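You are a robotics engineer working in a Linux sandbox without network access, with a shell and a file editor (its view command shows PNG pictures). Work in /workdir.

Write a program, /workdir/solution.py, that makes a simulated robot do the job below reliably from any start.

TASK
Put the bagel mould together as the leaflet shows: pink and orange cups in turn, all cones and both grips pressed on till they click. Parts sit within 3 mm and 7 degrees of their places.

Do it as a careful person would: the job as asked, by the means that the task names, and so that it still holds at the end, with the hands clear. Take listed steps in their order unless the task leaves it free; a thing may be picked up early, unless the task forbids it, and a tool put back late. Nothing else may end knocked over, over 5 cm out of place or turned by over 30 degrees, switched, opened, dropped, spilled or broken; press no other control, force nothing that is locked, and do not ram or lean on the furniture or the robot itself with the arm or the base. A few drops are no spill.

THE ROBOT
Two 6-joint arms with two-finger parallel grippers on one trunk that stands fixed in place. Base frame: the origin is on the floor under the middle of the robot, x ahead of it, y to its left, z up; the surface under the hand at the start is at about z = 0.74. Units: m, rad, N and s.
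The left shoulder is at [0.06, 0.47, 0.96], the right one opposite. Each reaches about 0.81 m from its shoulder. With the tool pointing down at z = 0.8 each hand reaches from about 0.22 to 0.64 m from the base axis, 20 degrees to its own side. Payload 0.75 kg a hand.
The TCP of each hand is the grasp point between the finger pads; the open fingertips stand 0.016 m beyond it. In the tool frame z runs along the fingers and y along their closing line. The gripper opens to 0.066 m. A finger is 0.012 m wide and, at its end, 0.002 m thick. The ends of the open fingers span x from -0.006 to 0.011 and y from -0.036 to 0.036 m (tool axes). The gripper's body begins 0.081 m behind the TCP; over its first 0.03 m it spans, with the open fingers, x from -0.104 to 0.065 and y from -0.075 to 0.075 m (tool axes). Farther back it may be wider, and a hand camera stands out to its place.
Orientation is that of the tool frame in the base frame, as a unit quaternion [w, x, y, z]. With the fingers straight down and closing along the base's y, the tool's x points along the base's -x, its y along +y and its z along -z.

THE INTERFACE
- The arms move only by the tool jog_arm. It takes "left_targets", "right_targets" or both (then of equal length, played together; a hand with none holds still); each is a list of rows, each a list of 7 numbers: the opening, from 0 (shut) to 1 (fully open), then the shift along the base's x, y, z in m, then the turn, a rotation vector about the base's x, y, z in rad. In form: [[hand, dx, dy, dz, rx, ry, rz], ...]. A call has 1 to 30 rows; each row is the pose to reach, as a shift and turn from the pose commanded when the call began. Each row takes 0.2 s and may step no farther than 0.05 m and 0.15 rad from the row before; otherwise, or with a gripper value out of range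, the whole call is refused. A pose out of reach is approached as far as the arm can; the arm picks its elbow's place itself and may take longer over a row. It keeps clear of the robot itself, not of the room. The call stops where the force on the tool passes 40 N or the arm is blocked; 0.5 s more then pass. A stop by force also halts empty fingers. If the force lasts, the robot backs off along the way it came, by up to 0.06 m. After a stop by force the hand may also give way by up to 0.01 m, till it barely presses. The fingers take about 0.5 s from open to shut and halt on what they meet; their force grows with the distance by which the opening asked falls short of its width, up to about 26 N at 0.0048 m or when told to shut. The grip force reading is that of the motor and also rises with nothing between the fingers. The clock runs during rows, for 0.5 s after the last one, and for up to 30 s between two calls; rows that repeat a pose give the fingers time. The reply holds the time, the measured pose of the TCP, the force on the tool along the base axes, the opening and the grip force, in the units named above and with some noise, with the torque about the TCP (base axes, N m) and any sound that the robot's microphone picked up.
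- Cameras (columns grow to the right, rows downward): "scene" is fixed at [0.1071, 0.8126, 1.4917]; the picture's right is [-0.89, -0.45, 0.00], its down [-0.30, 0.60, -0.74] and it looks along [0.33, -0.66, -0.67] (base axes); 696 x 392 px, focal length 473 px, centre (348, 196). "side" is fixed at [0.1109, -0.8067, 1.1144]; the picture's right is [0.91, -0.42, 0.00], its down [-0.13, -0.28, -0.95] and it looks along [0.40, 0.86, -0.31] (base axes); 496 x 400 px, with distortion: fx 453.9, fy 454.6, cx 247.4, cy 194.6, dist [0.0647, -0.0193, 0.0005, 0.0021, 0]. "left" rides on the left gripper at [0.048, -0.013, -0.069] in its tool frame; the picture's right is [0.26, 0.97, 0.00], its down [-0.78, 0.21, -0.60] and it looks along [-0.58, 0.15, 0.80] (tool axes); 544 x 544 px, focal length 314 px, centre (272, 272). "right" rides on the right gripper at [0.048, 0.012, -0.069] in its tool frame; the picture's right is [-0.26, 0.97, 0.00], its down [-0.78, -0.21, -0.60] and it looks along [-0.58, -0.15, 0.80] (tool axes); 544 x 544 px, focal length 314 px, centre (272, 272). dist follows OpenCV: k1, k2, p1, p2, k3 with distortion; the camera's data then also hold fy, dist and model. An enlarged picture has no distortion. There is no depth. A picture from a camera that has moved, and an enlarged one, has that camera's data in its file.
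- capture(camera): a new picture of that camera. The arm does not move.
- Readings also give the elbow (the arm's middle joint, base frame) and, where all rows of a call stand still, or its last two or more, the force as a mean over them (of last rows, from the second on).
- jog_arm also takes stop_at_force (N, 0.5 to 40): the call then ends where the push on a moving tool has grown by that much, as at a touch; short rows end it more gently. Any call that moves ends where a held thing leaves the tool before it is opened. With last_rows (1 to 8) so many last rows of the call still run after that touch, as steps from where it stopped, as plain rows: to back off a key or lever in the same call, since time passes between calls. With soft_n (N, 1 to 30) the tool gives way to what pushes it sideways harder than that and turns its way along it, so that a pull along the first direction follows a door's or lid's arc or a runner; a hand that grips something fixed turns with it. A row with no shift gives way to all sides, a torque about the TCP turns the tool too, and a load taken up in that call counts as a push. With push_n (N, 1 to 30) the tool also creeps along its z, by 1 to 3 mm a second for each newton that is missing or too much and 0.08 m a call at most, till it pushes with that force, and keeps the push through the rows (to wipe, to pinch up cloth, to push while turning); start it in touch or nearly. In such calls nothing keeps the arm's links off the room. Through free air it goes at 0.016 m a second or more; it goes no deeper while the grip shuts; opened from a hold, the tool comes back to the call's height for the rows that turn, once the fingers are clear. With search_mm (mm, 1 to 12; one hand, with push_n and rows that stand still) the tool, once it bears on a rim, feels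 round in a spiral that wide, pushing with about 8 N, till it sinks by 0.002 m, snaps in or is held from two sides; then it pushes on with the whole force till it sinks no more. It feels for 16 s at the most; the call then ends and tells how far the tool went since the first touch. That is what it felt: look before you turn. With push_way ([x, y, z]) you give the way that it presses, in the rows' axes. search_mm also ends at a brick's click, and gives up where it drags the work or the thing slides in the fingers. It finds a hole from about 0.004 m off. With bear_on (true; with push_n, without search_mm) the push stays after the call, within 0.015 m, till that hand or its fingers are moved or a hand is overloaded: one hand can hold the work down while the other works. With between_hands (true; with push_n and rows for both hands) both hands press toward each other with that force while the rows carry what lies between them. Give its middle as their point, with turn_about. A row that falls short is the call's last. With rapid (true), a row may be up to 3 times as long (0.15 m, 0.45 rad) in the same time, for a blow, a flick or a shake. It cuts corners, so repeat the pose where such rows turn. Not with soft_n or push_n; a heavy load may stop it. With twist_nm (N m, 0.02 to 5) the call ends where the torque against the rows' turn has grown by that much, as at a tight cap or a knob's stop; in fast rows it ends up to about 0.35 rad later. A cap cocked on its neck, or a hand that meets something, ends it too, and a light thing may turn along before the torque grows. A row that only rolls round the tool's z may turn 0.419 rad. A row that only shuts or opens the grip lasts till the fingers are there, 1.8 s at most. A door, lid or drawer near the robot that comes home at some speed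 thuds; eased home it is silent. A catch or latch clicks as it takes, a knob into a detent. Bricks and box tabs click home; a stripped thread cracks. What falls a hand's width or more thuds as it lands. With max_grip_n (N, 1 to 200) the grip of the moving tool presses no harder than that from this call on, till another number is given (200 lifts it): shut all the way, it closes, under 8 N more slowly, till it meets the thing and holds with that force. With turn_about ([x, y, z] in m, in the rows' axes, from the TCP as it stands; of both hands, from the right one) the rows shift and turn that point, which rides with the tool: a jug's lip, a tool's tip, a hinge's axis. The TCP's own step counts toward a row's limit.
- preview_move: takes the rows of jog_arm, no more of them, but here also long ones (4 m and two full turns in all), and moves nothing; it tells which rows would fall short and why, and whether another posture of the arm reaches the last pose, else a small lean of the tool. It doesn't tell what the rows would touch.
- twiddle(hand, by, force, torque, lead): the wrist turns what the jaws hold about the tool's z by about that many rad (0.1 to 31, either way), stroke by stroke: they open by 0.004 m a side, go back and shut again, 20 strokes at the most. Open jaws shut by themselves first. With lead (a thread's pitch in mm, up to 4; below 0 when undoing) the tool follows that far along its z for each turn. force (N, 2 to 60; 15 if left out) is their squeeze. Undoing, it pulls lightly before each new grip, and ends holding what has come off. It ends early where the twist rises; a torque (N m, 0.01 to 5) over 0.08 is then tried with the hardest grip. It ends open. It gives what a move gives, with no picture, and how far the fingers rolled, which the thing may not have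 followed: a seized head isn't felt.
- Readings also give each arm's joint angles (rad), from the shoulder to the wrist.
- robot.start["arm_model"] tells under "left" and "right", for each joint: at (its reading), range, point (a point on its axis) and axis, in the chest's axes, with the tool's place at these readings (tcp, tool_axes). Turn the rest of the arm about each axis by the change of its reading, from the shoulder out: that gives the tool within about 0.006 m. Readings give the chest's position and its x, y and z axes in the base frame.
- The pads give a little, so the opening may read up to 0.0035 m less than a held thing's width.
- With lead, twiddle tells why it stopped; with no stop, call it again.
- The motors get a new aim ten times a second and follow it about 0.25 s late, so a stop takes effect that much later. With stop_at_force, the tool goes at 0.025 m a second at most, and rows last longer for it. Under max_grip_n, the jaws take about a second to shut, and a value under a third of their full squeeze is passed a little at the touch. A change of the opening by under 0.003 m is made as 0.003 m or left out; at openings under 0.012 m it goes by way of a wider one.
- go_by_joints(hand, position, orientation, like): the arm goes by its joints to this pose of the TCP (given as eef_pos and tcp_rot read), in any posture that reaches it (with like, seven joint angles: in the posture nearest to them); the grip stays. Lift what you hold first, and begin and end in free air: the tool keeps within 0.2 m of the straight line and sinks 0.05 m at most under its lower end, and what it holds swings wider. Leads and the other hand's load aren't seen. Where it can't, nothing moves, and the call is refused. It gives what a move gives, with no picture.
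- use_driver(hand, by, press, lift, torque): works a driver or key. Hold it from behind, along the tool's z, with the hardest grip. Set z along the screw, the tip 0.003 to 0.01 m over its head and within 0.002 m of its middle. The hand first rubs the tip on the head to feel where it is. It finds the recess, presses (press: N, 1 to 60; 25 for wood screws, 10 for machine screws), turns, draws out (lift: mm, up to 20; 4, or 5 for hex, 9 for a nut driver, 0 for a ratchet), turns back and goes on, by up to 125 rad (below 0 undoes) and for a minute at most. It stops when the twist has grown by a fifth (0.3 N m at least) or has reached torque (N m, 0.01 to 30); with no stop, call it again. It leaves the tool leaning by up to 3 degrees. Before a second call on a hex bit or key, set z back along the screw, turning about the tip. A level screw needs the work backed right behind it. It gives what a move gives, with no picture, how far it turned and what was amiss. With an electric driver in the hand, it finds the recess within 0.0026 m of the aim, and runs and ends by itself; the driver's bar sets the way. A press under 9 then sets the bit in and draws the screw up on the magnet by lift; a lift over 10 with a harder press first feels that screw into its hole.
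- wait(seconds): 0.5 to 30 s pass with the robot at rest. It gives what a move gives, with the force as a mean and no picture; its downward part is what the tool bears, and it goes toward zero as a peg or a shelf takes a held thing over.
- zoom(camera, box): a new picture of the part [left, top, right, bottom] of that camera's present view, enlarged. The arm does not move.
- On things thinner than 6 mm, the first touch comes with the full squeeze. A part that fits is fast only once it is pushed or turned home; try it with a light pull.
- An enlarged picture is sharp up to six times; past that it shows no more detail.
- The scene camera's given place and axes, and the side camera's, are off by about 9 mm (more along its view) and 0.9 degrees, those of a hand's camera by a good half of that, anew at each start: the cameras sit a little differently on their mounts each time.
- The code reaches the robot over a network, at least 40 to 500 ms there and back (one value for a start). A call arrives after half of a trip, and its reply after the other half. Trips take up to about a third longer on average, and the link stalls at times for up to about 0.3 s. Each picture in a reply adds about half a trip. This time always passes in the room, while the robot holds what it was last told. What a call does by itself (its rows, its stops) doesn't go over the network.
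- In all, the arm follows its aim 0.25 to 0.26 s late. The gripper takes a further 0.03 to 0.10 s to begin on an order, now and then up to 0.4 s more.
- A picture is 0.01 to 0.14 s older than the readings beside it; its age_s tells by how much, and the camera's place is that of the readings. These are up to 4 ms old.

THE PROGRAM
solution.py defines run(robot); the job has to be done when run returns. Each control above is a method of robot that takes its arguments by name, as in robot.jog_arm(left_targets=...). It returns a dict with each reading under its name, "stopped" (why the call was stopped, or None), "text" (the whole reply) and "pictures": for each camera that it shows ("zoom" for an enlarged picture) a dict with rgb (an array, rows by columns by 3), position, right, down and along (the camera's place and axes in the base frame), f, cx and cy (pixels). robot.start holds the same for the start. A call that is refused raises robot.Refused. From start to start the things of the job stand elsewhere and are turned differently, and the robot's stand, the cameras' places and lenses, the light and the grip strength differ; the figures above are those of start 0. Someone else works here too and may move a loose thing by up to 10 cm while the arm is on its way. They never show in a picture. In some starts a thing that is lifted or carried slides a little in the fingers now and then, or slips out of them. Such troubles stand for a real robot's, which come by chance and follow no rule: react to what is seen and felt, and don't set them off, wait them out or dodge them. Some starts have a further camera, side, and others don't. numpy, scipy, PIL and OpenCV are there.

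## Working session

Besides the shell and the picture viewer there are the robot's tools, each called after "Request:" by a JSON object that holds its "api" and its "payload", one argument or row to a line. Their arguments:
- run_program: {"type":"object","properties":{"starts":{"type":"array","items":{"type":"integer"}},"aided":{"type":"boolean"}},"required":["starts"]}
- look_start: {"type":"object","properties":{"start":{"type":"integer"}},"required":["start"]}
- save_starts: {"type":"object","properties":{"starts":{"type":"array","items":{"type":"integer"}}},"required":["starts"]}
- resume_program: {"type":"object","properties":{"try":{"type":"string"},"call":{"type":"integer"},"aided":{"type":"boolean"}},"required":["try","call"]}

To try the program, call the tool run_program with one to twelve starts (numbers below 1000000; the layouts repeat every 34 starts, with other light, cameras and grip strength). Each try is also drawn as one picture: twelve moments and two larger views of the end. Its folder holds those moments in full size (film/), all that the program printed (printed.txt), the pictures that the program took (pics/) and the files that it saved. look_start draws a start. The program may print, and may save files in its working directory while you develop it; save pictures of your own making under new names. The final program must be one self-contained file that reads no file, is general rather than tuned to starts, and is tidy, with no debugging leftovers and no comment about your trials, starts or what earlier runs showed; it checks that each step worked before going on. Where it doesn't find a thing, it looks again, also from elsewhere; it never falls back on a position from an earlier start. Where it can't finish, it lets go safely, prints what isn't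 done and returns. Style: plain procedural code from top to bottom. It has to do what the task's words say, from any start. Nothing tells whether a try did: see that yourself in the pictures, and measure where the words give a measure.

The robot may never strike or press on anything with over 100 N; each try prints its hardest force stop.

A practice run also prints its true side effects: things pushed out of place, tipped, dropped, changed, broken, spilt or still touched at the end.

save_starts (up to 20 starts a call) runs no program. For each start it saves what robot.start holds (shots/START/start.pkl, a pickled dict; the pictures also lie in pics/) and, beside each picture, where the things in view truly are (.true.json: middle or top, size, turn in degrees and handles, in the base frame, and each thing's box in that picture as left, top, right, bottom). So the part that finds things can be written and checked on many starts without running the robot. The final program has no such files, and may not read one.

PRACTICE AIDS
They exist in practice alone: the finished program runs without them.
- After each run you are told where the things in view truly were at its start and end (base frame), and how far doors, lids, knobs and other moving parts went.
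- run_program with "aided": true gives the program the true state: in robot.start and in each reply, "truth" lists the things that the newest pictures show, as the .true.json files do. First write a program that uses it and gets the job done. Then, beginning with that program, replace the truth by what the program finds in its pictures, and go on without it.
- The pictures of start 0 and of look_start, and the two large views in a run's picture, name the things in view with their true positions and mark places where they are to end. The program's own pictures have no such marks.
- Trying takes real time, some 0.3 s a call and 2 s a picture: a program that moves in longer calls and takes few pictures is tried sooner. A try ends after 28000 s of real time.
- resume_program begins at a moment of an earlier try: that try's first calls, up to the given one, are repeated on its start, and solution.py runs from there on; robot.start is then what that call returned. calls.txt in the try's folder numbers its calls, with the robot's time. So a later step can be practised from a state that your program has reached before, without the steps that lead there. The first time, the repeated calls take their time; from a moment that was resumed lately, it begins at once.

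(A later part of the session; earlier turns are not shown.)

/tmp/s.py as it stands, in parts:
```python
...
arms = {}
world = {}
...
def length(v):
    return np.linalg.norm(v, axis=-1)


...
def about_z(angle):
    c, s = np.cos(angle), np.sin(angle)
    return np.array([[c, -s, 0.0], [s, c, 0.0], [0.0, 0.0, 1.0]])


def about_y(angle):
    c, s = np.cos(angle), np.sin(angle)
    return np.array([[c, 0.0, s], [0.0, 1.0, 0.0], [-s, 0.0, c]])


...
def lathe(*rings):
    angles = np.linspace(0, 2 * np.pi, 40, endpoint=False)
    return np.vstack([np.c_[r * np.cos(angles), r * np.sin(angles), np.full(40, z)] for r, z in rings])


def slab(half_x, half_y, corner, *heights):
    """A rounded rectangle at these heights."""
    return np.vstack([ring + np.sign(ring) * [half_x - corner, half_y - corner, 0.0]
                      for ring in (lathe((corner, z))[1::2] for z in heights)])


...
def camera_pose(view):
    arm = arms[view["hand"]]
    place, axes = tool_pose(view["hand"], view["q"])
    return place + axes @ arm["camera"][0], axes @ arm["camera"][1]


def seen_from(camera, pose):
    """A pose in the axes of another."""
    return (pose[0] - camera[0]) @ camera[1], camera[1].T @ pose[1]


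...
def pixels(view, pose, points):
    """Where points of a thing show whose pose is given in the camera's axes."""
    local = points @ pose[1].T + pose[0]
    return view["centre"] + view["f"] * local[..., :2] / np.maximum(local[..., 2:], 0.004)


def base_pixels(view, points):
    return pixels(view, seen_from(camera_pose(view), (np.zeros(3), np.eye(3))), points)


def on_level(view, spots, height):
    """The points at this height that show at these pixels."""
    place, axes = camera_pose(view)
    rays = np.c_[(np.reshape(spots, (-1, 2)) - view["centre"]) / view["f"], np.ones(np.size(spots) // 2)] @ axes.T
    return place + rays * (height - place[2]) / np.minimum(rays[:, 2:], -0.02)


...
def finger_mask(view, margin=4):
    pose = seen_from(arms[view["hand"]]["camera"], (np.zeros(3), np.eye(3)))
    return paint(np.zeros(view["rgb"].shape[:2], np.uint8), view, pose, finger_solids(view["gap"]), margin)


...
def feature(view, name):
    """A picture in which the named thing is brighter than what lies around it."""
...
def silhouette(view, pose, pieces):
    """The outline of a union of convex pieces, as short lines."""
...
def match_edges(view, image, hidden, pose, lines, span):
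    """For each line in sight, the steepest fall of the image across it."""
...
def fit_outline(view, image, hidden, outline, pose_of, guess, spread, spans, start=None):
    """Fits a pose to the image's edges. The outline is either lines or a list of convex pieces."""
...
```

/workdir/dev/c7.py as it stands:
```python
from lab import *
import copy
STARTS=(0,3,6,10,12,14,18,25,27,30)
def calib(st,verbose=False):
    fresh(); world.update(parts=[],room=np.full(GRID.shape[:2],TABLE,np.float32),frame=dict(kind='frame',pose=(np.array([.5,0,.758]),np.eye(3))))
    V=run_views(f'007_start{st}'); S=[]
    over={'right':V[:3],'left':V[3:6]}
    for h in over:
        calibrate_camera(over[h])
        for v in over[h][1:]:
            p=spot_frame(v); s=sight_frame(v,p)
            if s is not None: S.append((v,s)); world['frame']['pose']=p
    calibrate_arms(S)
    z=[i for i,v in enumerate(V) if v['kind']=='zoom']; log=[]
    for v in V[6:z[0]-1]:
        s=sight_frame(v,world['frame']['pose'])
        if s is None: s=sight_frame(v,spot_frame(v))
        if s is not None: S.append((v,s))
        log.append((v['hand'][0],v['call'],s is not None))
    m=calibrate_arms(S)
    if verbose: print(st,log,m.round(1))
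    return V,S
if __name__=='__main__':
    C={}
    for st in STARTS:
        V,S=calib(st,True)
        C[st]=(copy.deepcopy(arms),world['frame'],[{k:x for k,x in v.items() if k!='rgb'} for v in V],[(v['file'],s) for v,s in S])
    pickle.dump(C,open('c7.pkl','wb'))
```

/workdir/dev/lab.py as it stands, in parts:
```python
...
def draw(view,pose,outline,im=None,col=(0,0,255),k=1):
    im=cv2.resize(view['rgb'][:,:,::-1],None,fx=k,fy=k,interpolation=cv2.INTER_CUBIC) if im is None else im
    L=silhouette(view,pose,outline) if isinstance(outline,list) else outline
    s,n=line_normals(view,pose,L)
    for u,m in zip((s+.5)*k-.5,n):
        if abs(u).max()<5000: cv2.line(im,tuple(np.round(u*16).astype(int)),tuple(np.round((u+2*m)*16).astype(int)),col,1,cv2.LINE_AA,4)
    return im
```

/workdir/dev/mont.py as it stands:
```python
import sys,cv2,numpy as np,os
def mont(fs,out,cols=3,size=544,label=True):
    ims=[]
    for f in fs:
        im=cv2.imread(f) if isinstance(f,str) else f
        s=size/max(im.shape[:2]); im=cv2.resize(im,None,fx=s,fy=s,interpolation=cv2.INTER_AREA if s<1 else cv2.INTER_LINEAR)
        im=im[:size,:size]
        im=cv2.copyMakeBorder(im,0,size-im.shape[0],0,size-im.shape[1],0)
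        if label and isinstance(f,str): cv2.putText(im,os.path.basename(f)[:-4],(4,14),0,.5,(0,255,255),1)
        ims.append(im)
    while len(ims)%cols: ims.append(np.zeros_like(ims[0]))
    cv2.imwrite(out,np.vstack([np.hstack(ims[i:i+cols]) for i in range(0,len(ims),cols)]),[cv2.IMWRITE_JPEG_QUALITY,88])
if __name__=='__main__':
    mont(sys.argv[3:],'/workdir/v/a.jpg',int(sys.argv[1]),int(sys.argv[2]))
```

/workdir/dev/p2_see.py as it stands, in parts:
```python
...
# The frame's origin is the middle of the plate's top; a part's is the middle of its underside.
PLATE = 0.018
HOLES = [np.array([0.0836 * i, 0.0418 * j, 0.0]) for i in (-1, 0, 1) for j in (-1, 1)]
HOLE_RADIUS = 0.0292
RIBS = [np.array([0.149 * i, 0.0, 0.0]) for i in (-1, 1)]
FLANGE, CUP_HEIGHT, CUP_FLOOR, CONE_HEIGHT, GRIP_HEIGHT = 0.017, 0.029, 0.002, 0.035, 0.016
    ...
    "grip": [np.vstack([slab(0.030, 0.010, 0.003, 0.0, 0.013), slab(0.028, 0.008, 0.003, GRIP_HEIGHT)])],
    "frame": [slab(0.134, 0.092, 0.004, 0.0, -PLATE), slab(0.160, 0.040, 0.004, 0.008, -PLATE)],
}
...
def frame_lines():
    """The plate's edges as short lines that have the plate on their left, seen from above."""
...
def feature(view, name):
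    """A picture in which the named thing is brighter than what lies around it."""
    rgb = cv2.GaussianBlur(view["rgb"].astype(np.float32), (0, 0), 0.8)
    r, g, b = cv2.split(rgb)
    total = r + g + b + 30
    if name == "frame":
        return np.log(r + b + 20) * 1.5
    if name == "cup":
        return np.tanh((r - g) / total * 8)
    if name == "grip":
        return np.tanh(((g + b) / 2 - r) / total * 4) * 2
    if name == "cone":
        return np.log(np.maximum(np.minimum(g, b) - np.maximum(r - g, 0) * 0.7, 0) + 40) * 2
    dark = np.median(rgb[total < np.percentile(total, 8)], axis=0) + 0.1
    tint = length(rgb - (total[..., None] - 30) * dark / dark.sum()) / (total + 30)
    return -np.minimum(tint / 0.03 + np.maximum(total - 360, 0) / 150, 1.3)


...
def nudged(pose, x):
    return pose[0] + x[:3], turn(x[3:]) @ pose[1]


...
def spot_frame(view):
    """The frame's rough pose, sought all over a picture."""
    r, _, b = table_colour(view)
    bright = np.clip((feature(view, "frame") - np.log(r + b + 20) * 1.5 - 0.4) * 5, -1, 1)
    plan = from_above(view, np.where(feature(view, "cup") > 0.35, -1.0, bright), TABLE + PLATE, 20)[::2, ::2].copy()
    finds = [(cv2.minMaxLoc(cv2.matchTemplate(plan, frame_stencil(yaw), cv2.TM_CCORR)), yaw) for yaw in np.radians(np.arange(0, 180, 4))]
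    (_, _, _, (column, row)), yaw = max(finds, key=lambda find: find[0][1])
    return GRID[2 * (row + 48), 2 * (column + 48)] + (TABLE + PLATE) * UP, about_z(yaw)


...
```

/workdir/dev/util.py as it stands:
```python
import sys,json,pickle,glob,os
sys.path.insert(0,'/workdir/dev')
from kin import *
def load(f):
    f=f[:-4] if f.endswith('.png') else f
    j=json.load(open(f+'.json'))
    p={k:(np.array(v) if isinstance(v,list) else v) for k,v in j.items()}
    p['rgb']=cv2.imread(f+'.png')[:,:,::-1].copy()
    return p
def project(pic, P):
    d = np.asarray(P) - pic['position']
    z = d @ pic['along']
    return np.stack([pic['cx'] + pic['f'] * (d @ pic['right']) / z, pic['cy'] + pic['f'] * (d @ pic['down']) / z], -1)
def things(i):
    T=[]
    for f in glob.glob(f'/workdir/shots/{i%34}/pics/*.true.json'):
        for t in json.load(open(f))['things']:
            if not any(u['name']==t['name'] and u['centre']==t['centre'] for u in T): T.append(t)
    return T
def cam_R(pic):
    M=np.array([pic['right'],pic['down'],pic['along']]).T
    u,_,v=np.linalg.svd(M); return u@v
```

```bash
cd /workdir/dev; cat > g1.py <<'E'
from lab import *
from scipy.optimize import least_squares
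C=pickle.load(open('c7.pkl','rb'))
def use(st):
    arms.update(C[st][0]); world['frame']=C[st][1]
    return [dict(v) for v in C[st][2]]
def px(v): v['rgb']=cv2.imread(v['file'])[:,:,::-1].copy(); return v
def signed(view,pose,pieces,E):
    out=np.full(len(E),1e9)
    for p in pieces:
        s=pixels(view,pose,p); h=s[cv2.convexHull(s.astype(np.float32),clockwise=True,returnPoints=False).ravel()]
        a=np.roll(h,-1,0)-h; n=a[:,::-1]*[-1,1]/(length(a)[:,None]+1e-9); ok=length(a)>1e-3
        out=np.minimum(out,((E[:,None]-h[ok])*n[ok]).sum(2).max(1))
    return out
def cone_shape(t):
    t=np.array(t)*1e-3; zs=[0.0006,0.0025,0.005,0.008,0.012,0.020,t[9]-0.003]
    P=[lathe((t[0]-0.0005,0),(t[0],zs[0]),(t[1],zs[1]))]+[lathe((t[i],zs[i]),(t[i+1],zs[i+1])) for i in range(1,5)]
    return P+[lathe((t[5],zs[5]),(t[6],zs[6]),(t[7],t[9]-0.001),(t[8],t[9]))]
def nearest(st,v,names):
    T=[t for t in things(st) if t['name'] in names]
    return min(T,key=lambda t:length(base_pixels(v,np.array(t['centre']))-272))
def zooms(st): return [v for v in use(st) if v['kind']=='zoom']
def blob_centre(v,name,z):
    im=feature(v,name); m=(im>(im[262:282,262:282].mean()+np.percentile(im,25))/2).astype(np.uint8)
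    n,lab,stats,cen=cv2.connectedComponentsWithStats(m); k=lab[272,272]
    return on_level(v,cen[k],z)[0]
if __name__=='__main__':
    th=np.array([10.7,9.8,8.6,7.8,7.2,6.6,6.2,5.6,4.2,35]); D=[]
    for st in C:
        for v in zooms(st)[:2]:
            if v['hand']!='right': continue
            px(v); c=blob_centre(v,'cone',.748); cam=camera_pose(v); im=feature(v,'cone'); hid=np.zeros(im.shape); best=None
            def pose_of(x,c=c,cam=cam):
                R=about_z(x[3])@about_y(np.radians(97)+x[4]); return seen_from(cam,(c+x[:3]-R[:,2]*.016,R))
            for yaw in np.radians(np.arange(0,360,45)):
                g=np.array([0,0,0,yaw,0]); f=fit_outline(v,im,hid,cone_shape(th),pose_of,g,[.005,.005,.002,.5,.02],(40,25,15,8,4))
                if best is None or f['count']>best['count']: best=f
            print(st,round(best['share'],2),best['x'].round(4))
            if best['share']>.4: D.append([v,im,hid,pose_of,best['x'],c,cam])
    for it in range(3):
        E=[match_edges(v,im,hid,po(x),silhouette(v,po(x),cone_shape(th)),5)['edges'] for v,im,hid,po,x,c,cam in D]
        def res(p):
            S=cone_shape(p[:10]); X=p[10:].reshape(-1,5)/1000
            return np.concatenate([np.r_[signed(d[0],d[3](x),S,e),x[4]/.01,x[2]/.003] for d,x,e in zip(D,X,E)]+[[(p[9]-35)*100]])
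        sp=[];
        for k,e in enumerate(E):
            r=np.zeros((len(e)+2,10+5*len(D))); r[:,:10]=1; r[:,10+5*k:15+5*k]=1; sp.append(r)
        sp.append(np.eye(10+5*len(D))[9:10])
        s=least_squares(res,np.r_[th,np.concatenate([d[4]*1000 for d in D])],jac_sparsity=np.vstack(sp),loss='soft_l1',diff_step=None,max_nfev=15,x_scale='jac')
        th=s.x[:10]; X=s.x[10:].reshape(-1,5)/1000
        for d,x in zip(D,X): d[4]=x
        print(th.round(2),np.median(abs(s.fun)).round(2),'dz',(X[:,2]*1000).round(1),'tilt',np.degrees(X[:,4]).mean().round(1))
    mont([draw(d[0],d[3](d[4]),cone_shape(th)) for d in D[:6]],'/workdir/v/a.jpg',3,500)
E
timeout 550 python3 g1.py
```

```text
0 0.44 [ 0.0015 -0.0008  0.0042  4.6107 -0.016 ]
0 0.14 [ 0.0007 -0.0107 -0.0021  4.6857  0.0062]
3 0.5 [-0.0006 -0.0003  0.004  -0.5437 -0.0023]
3 0.53 [ 0.0085 -0.0047  0.0035  5.7262 -0.0437]
6 0.45 [-0.0004 -0.0003  0.0049 -0.0576 -0.0026]
6 0.51 [ 0.0099 -0.0012  0.004  -0.0602 -0.0309]
10 0.5 [-0.0008  0.0001  0.0037  5.0209  0.0223]
10 0.42 [ 0.0033 -0.001   0.0013  5.0229 -0.001 ]
12 0.51 [ 0.0012  0.0017  0.0045  0.4859 -0.0054]
12 0.12 [ 0.0016 -0.0106  0.002   3.5219 -0.003 ]
14 0.47 [ 0.0014  0.0015  0.0032  1.4014 -0.0006]
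14 0.5 [-0.0011  0.0014  0.0011  1.4055 -0.0432]
18 0.47 [-0.0027  0.0009  0.0045  2.7782 -0.011 ]
18 0.5 [-0.0054 -0.0033  0.002   2.7406  0.0115]
25 0.49 [ 0.      0.0015  0.0039  1.1895 -0.0021]
25 0.11 [ 0.0008 -0.0105 -0.0014  4.3382  0.0018]
27 0.47 [-0.0009  0.0002  0.0044  4.7274  0.0105]
27 0.06 [ 0.0062 -0.0013 -0.0006  4.3958 -0.0021]
30 0.45 [-0.001  -0.0006  0.0044  4.6393 -0.0089]
30 0.18 [ 0.0035 -0.0223  0.0031  4.6795 -0.0065]
[10.68  9.92  8.8   7.89  7.51  6.91  6.64  5.29  1.88 35.02] 0.2 dz [2.8 3.8 3.3 3.6 4.  3.2 2.3 3.2 1.  0.9 2.9 2.5 2.3 2.  3. ] tilt -0.5
[10.68  9.96  8.82  7.91  7.52  6.93  6.68  5.4   1.73 35.  ] 0.17 dz [2.4 3.6 3.1 3.  3.8 2.9 2.3 3.  0.6 0.9 2.5 2.9 2.1 1.7 2.8] tilt -0.5
[10.69  9.96  8.82  7.91  7.53  6.93  6.69  5.41  1.76 35.  ] 0.17 dz [2.4 3.6 3.1 3.  3.8 2.9 2.3 2.9 0.6 0.9 2.5 2.9 2.  1.7 2.8] tilt -0.5
```

View /workdir/v/a.jpg

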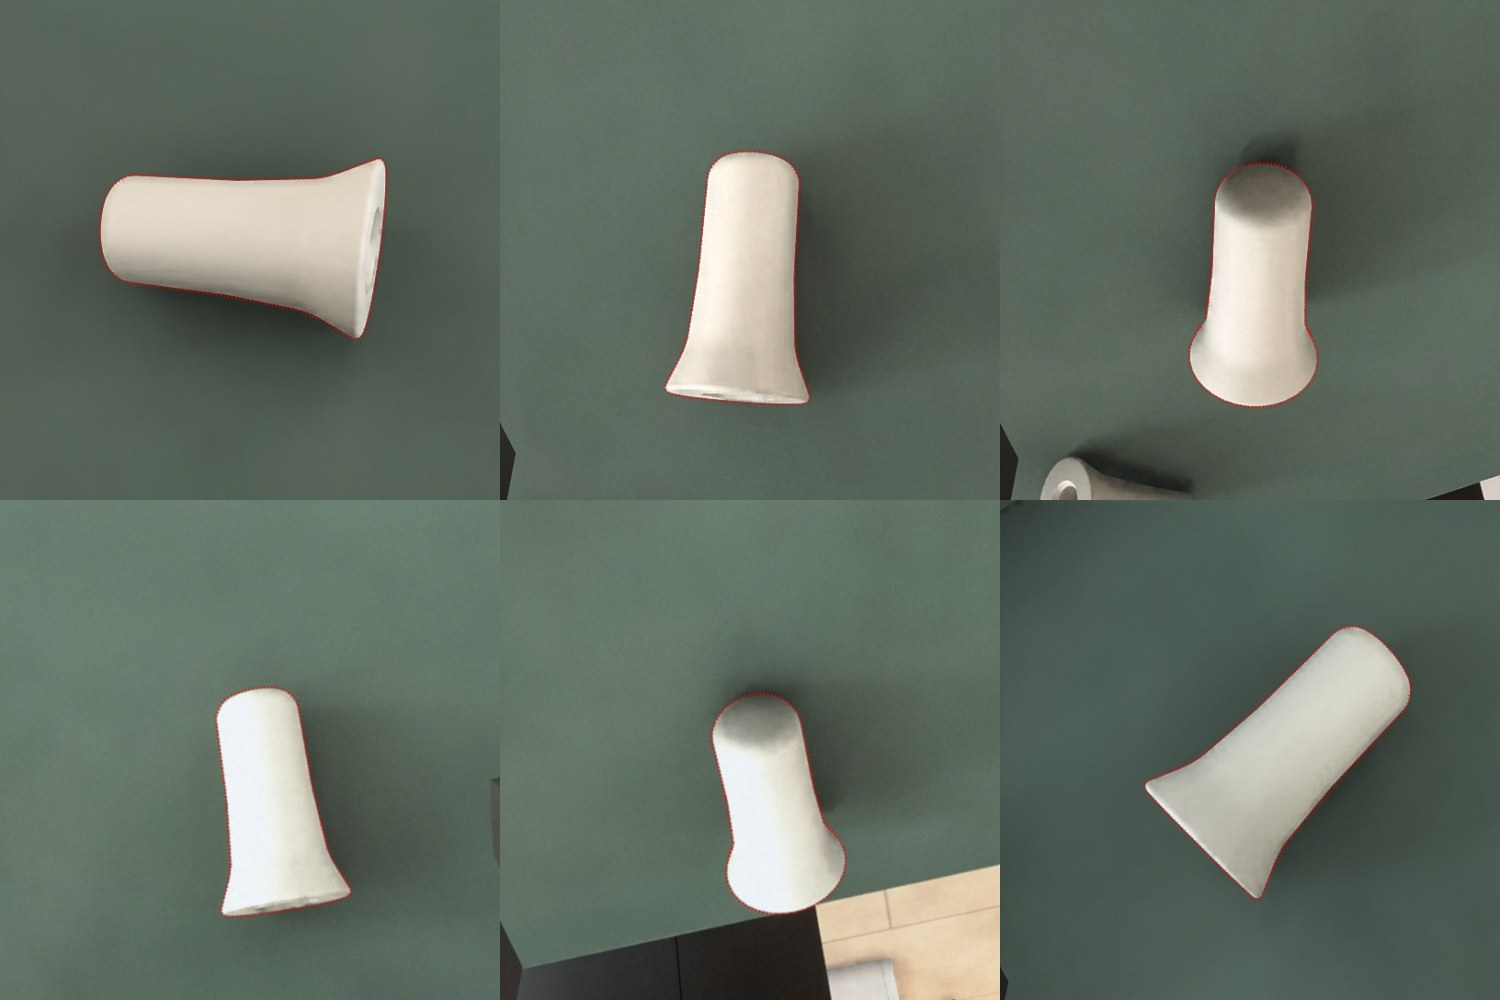

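```bash
cd /workdir/dev; cat > g2.py <<'E'
from g1 import *
def cup_shape(t):
    t=np.array(t)*1e-3
    # rf, zf0, zf1, r rim, h, r under flange, r at z=.008, r at .003, r at 0
    return [lathe((t[0]-.0004,t[1]),(t[0],t[1]+.0004),(t[0],t[2]-.0004),(t[0]-.0004,t[2])),lathe((t[3],t[2]),(t[3],t[4]-.0008),(t[3]-.0006,t[4])),lathe((t[5],t[1]),(t[6],.008),(t[7],.003),(t[8],0))]
def grip_shape(t):
    t=np.array(t)*1e-3
    return [np.vstack([slab(t[0],t[1],t[2],0.0,t[3]),slab(t[0]-t[4],t[1]-t[4],t[2],t[5]),slab(t[0]-t[4]*.3,t[1]-t[4]*.3,t[2],t[3]*.3+t[5]*.7)])]
def joint(D,th,shape,prior):
    n=len(th); m=len(D[0][4])
    for it in range(3):
        E=[match_edges(v,im,hid,po(x),silhouette(v,po(x),shape(th)),8-2*it)['edges'] for v,im,hid,po,x in D]
        def res(p):
            S=shape(p[:n]); X=p[n:].reshape(-1,m)/1000
            return np.concatenate([np.r_[signed(d[0],d[3](x),S,e),(x[2]-.002)/.001] for d,x,e in zip(D,X,E)]+[prior(p[:n])])
        sp=[]
        for k,e in enumerate(E):
            r=np.zeros((len(e)+1,n+m*len(D))); r[:,:n]=1; r[:,n+m*k:n+m+m*k]=1; sp.append(r)
        r=np.zeros((len(prior(th)),n+m*len(D))); r[:,:n]=1; sp.append(r)
        s=least_squares(res,np.r_[th,np.concatenate([d[4]*1000 for d in D])],jac_sparsity=np.vstack(sp),loss='soft_l1',max_nfev=15,x_scale='jac')
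        th=s.x[:n]; X=s.x[n:].reshape(-1,m)/1000
        for d,x in zip(D,X): d[4]=x
        print(th.round(2),np.median(abs(s.fun)).round(2),'dz',(X[:,2]*1000).round(1))
    return th
if __name__=='__main__':
    th=np.array([31.5,16,18,28,29,28,27.5,25,20]); D=[]; th0=th.copy()
    for st in C:
        for v in [v for v in zooms(st) if v['hand']=='left']:
            px(v); c=blob_centre(v,'cup',.757); c[2]=.742; cam=camera_pose(v); im=feature(v,'cup'); hid=finger_mask(v,10)
            po=lambda x,c=c,cam=cam: seen_from(cam,(c+x[:3],np.eye(3)))
            f=fit_outline(v,im,hid,cup_shape(th),po,np.zeros(3),[.01,.01,.003],(40,25,15,8,4)); print(st,round(f['share'],2),end='; ')
            if f['share']>.2: D.append([v,im,hid,po,f['x']])
    th=joint(D,th,cup_shape,lambda t:np.r_[(t-th0)/3,(t[4]-29)*20])
    ims=[draw(d[0],d[3](d[4]),cup_shape(th),col=(255,255,0)) for d in D[1:8:2]]
    th=np.array([30,10,3,13,2,16.]); D=[]; th0=th.copy()
    for st in C:
        v=zooms(st)[2]; px(v); c=blob_centre(v,'grip',.75); c[2]=.742; cam=camera_pose(v); im=feature(v,'grip'); hid=finger_mask(v,10)
        po=lambda x,c=c,cam=cam: seen_from(cam,(c+x[:3],about_z(x[3])))
        f=max([fit_outline(v,im,hid,grip_shape(th),po,[0,0,0,y],[.01,.01,.003,.5],(40,25,15,8,4)) for y in np.arange(0,3.1,.5)],key=lambda f:f['count']); print(st,round(f['share'],2),end='; ')
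        if f['share']>.2: D.append([v,im,hid,po,f['x']])
    th=joint(D,th,grip_shape,lambda t:np.r_[(t-th0)/3,(t[0]-30)*20])
    mont(ims+[draw(d[0],d[3](d[4]),grip_shape(th)) for d in D[:4]],'/workdir/v/a.jpg',4,420)
E
timeout 550 python3 g2.py
```

```text
0 0.88; 0 0.44; 3 0.84; 3 0.41; 6 0.84; 6 0.35; 10 0.88; 10 0.43; 12 0.9; 12 0.49; 14 0.82; 14 0.43; 18 0.9; 18 0.46; 25 0.88; 25 0.45; 27 0.85; 27 0.41; 30 0.88; 30 0.5; [32.27 13.   15.72 28.82 27.69 28.   28.99 26.16 20.  ] 0.23 dz [ 2.2  2.9  2.1  2.1  1.6  1.6  2.6  3.1  1.7  1.4  1.3  2.   1.3  1.3  1.8  1.7  0.7 -0.8  1.3  0.7]
[32.27 12.93 15.77 28.84 27.68 28.   28.95 26.16 20.  ] 0.23 dz [ 2.1  2.9  2.1  2.   1.6  1.8  2.5  3.   1.7  1.4  1.3  2.   1.3  1.3  1.8  1.7  0.7 -0.8  1.2  0.7]
[32.27 12.94 15.79 28.85 27.67 28.   28.96 26.16 20.  ] 0.22 dz [ 2.1  2.9  2.1  2.   1.6  2.   2.5  3.   1.7  1.5  1.3  2.   1.3  1.3  1.7  1.7  0.7 -0.8  1.2  0.7]
0 0.62; 3 0.39; 6 0.44; 10 0.71; 12 0.49; 14 0.73; 18 0.75; 25 0.41; 27 0.36; 30 0.71; [29.88 10.02  2.84 12.34  4.14 14.4 ] 0.34 dz [ 0.5  1.3  0.8 -0.7 -1.  -0.5  1.6  2.   0.6  1.9]
[29.89 10.02  2.86 12.3   4.26 14.39] 0.37 dz [ 0.6  1.4  0.9 -0.7 -0.9 -0.4  1.6  2.   0.9  2. ]
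[29.89 10.02  2.87 12.29  4.35 14.43] 0.37 dz [ 0.6  1.4  0.9 -0.7 -0.8 -0.4  1.6  2.   0.9  2. ]
```

View /workdir/v/a.jpg

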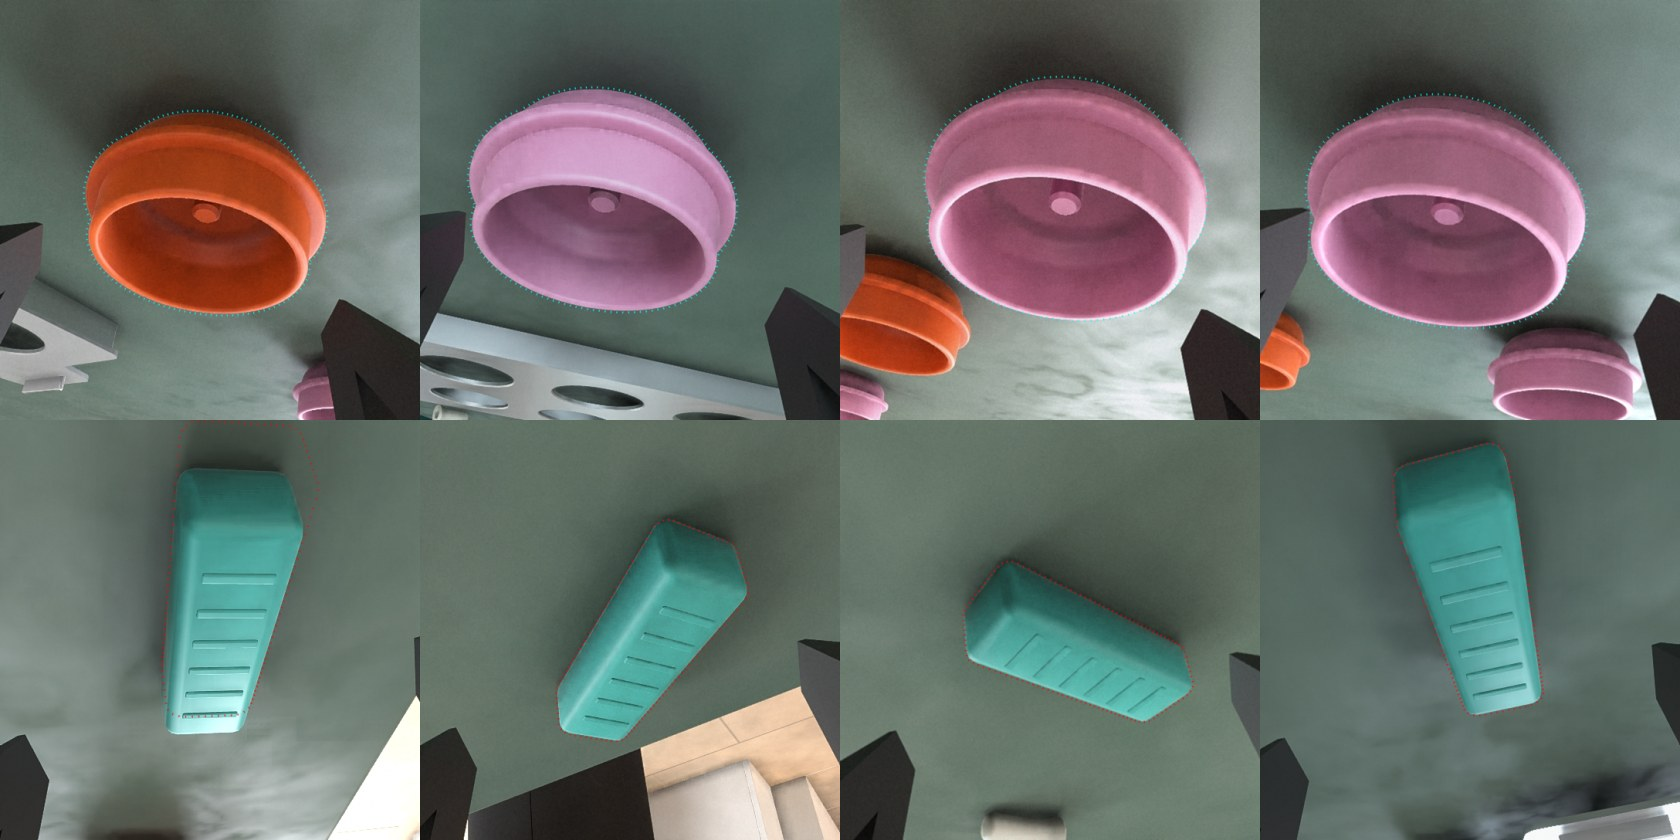

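```bash
cd /workdir/dev; python3 - <<'E'
import re
s=open('p2_see.py').read()
s=s.replace("return np.tanh((r - g) / total * 8)","return np.tanh((r - g) / total * 2.5) * 3")
s=s.replace("return np.tanh(((g + b) / 2 - r) / total * 4) * 2","return ((g + b) / 2 - r) / total * 8")
s=s.replace('feature(view, "cup") > 0.35','feature(view, "cup") > 0.34')
open('p2_see.py','w').write(s)
E
sed -i 's/(40,25,15,8,4)/(60,40,25,15,8,4)/' g2.py; timeout 550 python3 g2.py
cat > g3.py <<'E'
from g1 import *
# rectified views of the ribs, to read off their place and height
ims=[]
for st in (3,6,12,14,30,18):
    for v in zooms(st)[3:5]:
        if v['hand']!='right': continue
        V=use(st); full=px([u for u in V if u['call']==v['call']-1][0]); px(v)
        rough=seen_from(camera_pose(full),world['frame']['pose'])
        f=fit_outline(full,feature(full,'frame'),finger_mask(full,8),frame_lines(),lambda x:nudged(rough,x),np.zeros(6),[.004]*3+[.01]*3,(9,6,4,3,2))
        pose=nudged(rough,f['x']); s=1 if abs(pixels(v,pose,RIBS[1])-272).max()<abs(pixels(v,pose,RIBS[0])-272).max() else -1
        im=draw(v,pose,frame_lines())
        for z,col in ((0,(0,255,0)),(.010,(255,0,0))):
            P=np.array([[.1477,-.0225,z],[.1503,-.0225,z],[.1503,.0225,z],[.1477,.0225,z]])*[s,1,1]
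            cv2.polylines(im,[np.round(pixels(v,pose,P)*16).astype(np.int32)],True,col,1,cv2.LINE_AA,4)
        ims.append(im); print(st,round(f['share'],2),(f['x']*1000).round(1))
mont(ims[:9],'/workdir/v/b.jpg',3,544)
E
timeout 100 python3 g3.py
```

```text
0 0.89; 0 0.4; 3 0.84; 3 0.41; 6 0.82; 6 0.06; 10 0.88; 10 0.42; 12 0.87; 12 0.45; 14 0.79; 14 0.41; 18 0.91; 18 0.45; 25 0.87; 25 0.39; 27 0.85; 27 0.41; 30 0.88; 30 0.49; [32.2  13.05 15.72 28.76 27.69 28.   28.94 26.04 20.  ] 0.25 dz [ 2.   2.7  2.3  2.2  1.7  2.7  3.1  1.5  0.6  1.3  1.9  1.5  1.4  1.7  1.4  0.9 -0.7  1.1  0.6]
[32.22 12.87 15.7  28.79 27.6  28.   28.92 26.13 20.  ] 0.25 dz [ 2.   2.8  2.3  2.2  1.7  2.7  3.2  1.5  0.9  1.3  1.9  1.5  1.5  1.7  1.5  0.9 -0.7  1.   0.6]
[32.22 12.91 15.73 28.81 27.59 28.   28.91 26.12 20.  ] 0.25 dz [ 2.   2.7  2.3  2.2  1.7  2.7  3.2  1.5  1.   1.2  1.9  1.5  1.5  1.7  1.5  0.8 -0.7  1.   0.6]
0 0.63; 3 0.34; 6 0.4; 10 0.68; 12 0.49; 14 0.75; 18 0.74; 25 0.41; 27 0.54; 30 0.71; [29.88  9.99  2.6  12.55  3.82 14.46] 0.37 dz [ 0.1  0.7  0.2 -1.3 -1.4 -1.   1.2  1.5 -0.7  1.4]
[29.84 10.01  2.86 12.15  4.57 14.4 ] 0.4 dz [ 0.6  1.4  1.  -1.1 -0.9 -0.4  1.6  2.1  0.9  2.2]
[29.87 10.01  2.88 12.19  4.59 14.45] 0.41 dz [ 0.5  1.3  0.9 -1.1 -0.8 -0.5  1.5  1.9  0.8  2. ]
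3 0.77 [-0.5  0.6  1.1  1.4  3.9  4.4]
3 0.93 [ 1.7  0.3  2.4  1.6  2.  -1.4]
6 0.8 [ 1.7  0.9  1.8 -5.2  7.6 -0.3]
6 0.77 [ 0.9  1.6  2.2 -4.6  2.3  4. ]
12 0.75 [ 0.5  0.3 -0.5  1.7 -5.1 -3.5]
12 0.82 [-0.8 -2.   1.5 11.3 -5.1 -1.3]
30 0.8 [-0.7  0.4  1.4 -1.7  2.6  2.7]
30 0.82 [ 1.9  1.9  2.   0.6 -1.8 -0.6]
18 0.78 [ 0.2 -0.3  1.  -2.9 10.  -1.8]
18 0.85 [ 0.6  1.3  2.3 -2.2 -6.   1.7]
```

View /workdir/v/b.jpg

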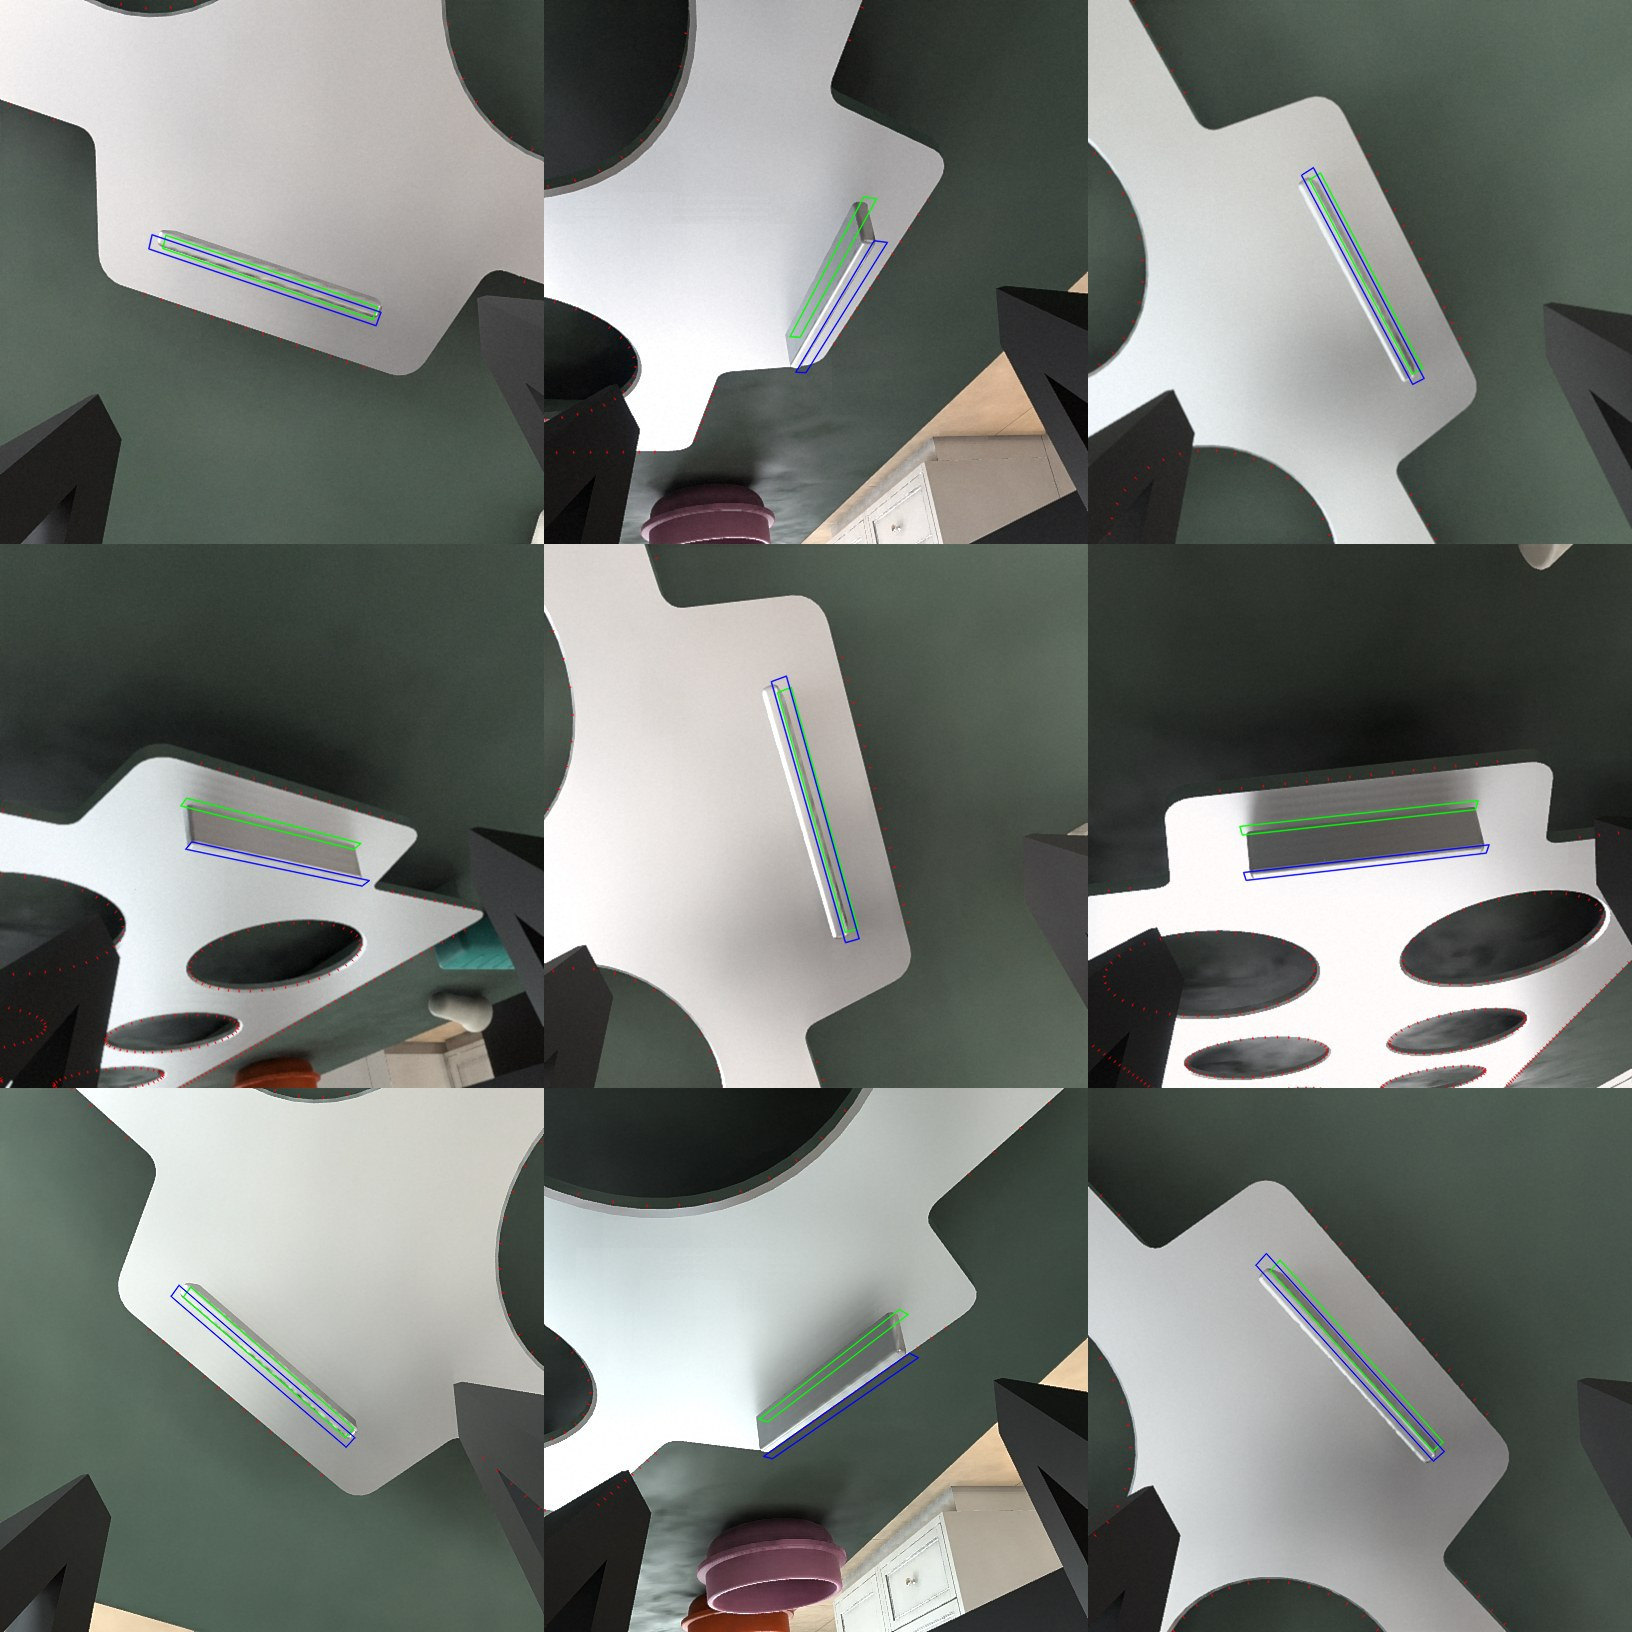

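```bash
cd /workdir/dev; sed -i 's/^PLATE = 0.018/PLATE = 0.016/; s/0.149 \* i/0.1475 * i/; s/slab(0.160, 0.040, 0.004, 0.008, -PLATE)/slab(0.160, 0.040, 0.004, 0.010, -PLATE)/' p2_see.py; timeout 300 python3 c7.py >/dev/null
cat > g4.py <<'E'
from g2 import *
import g2
def lin(v,name):
    r,g,b=cv2.split(cv2.GaussianBlur(v['rgb'].astype(np.float32),(0,0),.8))
    return (r-g)/20 if name=='cup' else ((g+b)/2-r)/20
def joint(D,th,shape,prior):
    n=len(th); m=len(D[0][4])
    for it in range(3):
        E=[match_edges(v,im,hid,po(x),silhouette(v,po(x),shape(th)),8-2*it)['edges'] for v,im,hid,po,x in D]
        def res(p):
            S=shape(p[:n]); X=p[n:].reshape(-1,m)/1000
            return np.concatenate([np.r_[signed(d[0],d[3](x),S,e),(x[2]-.0005)/.001] for d,x,e in zip(D,X,E)]+[prior(p[:n])])
        sp=[]
        for k,e in enumerate(E):
            r=np.zeros((len(e)+1,n+m*len(D))); r[:,:n]=1; r[:,n+m*k:n+m+m*k]=1; sp.append(r)
        r=np.zeros((len(prior(th)),n+m*len(D))); r[:,:n]=1; sp.append(r)
        s=least_squares(res,np.r_[th,np.concatenate([d[4]*1000 for d in D])],jac_sparsity=np.vstack(sp),loss='soft_l1',max_nfev=15,x_scale='jac')
        th=s.x[:n]; X=s.x[n:].reshape(-1,m)/1000
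        for d,x in zip(D,X): d[4]=x
    print(th.round(2),np.median(abs(s.fun)).round(2),'dz',(X[:,2]*1000).round(1))
    return th
th=np.array([31.5,15,18,28.3,29,28,28,25,20]); D=[]; th0=th.copy()
for st in C:
    for v in [v for v in zooms(st) if v['hand']=='left']:
        px(v); c=blob_centre(v,'cup',.757); c[2]=.74; cam=camera_pose(v); im=feature(v,'cup'); hid=finger_mask(v,10)
        po=lambda x,c=c,cam=cam: seen_from(cam,(c+x[:3],np.eye(3)))
        f=fit_outline(v,im,hid,cup_shape(th),po,np.zeros(3),[.01,.01,.003],(40,25,15,8,4))
        if f['share']>.2: D.append([v,lin(v,'cup'),hid,po,f['x']])
th=joint(D,th,cup_shape,lambda t:np.r_[(t-th0)/3,(t[4]-29)*40,(t[5]-t[6])*10])
ims=[draw(d[0],d[3](d[4]),cup_shape(th),col=(255,255,0)) for d in D[1:4]]
th=np.array([30,10,3,13,3,15.]); D=[]; th0=th.copy()
for st in C:
    v=zooms(st)[2]; px(v); c=blob_centre(v,'grip',.75); c[2]=.74; cam=camera_pose(v); im=feature(v,'grip'); hid=finger_mask(v,10)
    po=lambda x,c=c,cam=cam: seen_from(cam,(c+x[:3],about_z(x[3])))
    f=max([fit_outline(v,im,hid,grip_shape(th),po,[0,0,0,y],[.01,.01,.003,.5],(60,40,25,15,8,4)) for y in np.arange(0,3.1,.5)],key=lambda f:f['count'])
    if f['share']>.2 and st: D.append([v,lin(v,'grip'),hid,po,f['x']])
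th=joint(D,th,grip_shape,lambda t:np.r_[(t-th0)/3,(t[0]-30)*20])
mont(ims+[draw(d[0],d[3](d[4]),grip_shape(th)) for d in D[:3]],'/workdir/v/a.jpg',3,500)
E
timeout 500 python3 g4.py
```

```text
[32.82 13.34 16.02 29.35 28.12 29.3  29.3  26.39 20.  ] 0.24 dz [ 1.6  3.3 -0.6  0.4 -1.   0.4  0.2  1.5 -1.3 -0.3 -1.4  0.2 -1.4 -0.2 -0.7  0.4 -2.  -2.5 -1.9 -1.5]
[30.01  9.98  2.84 11.94  2.58 13.83] 0.18 dz [ 1.3  0.5 -1.  -0.6 -0.5  1.4  1.8  0.8  1.7]
```

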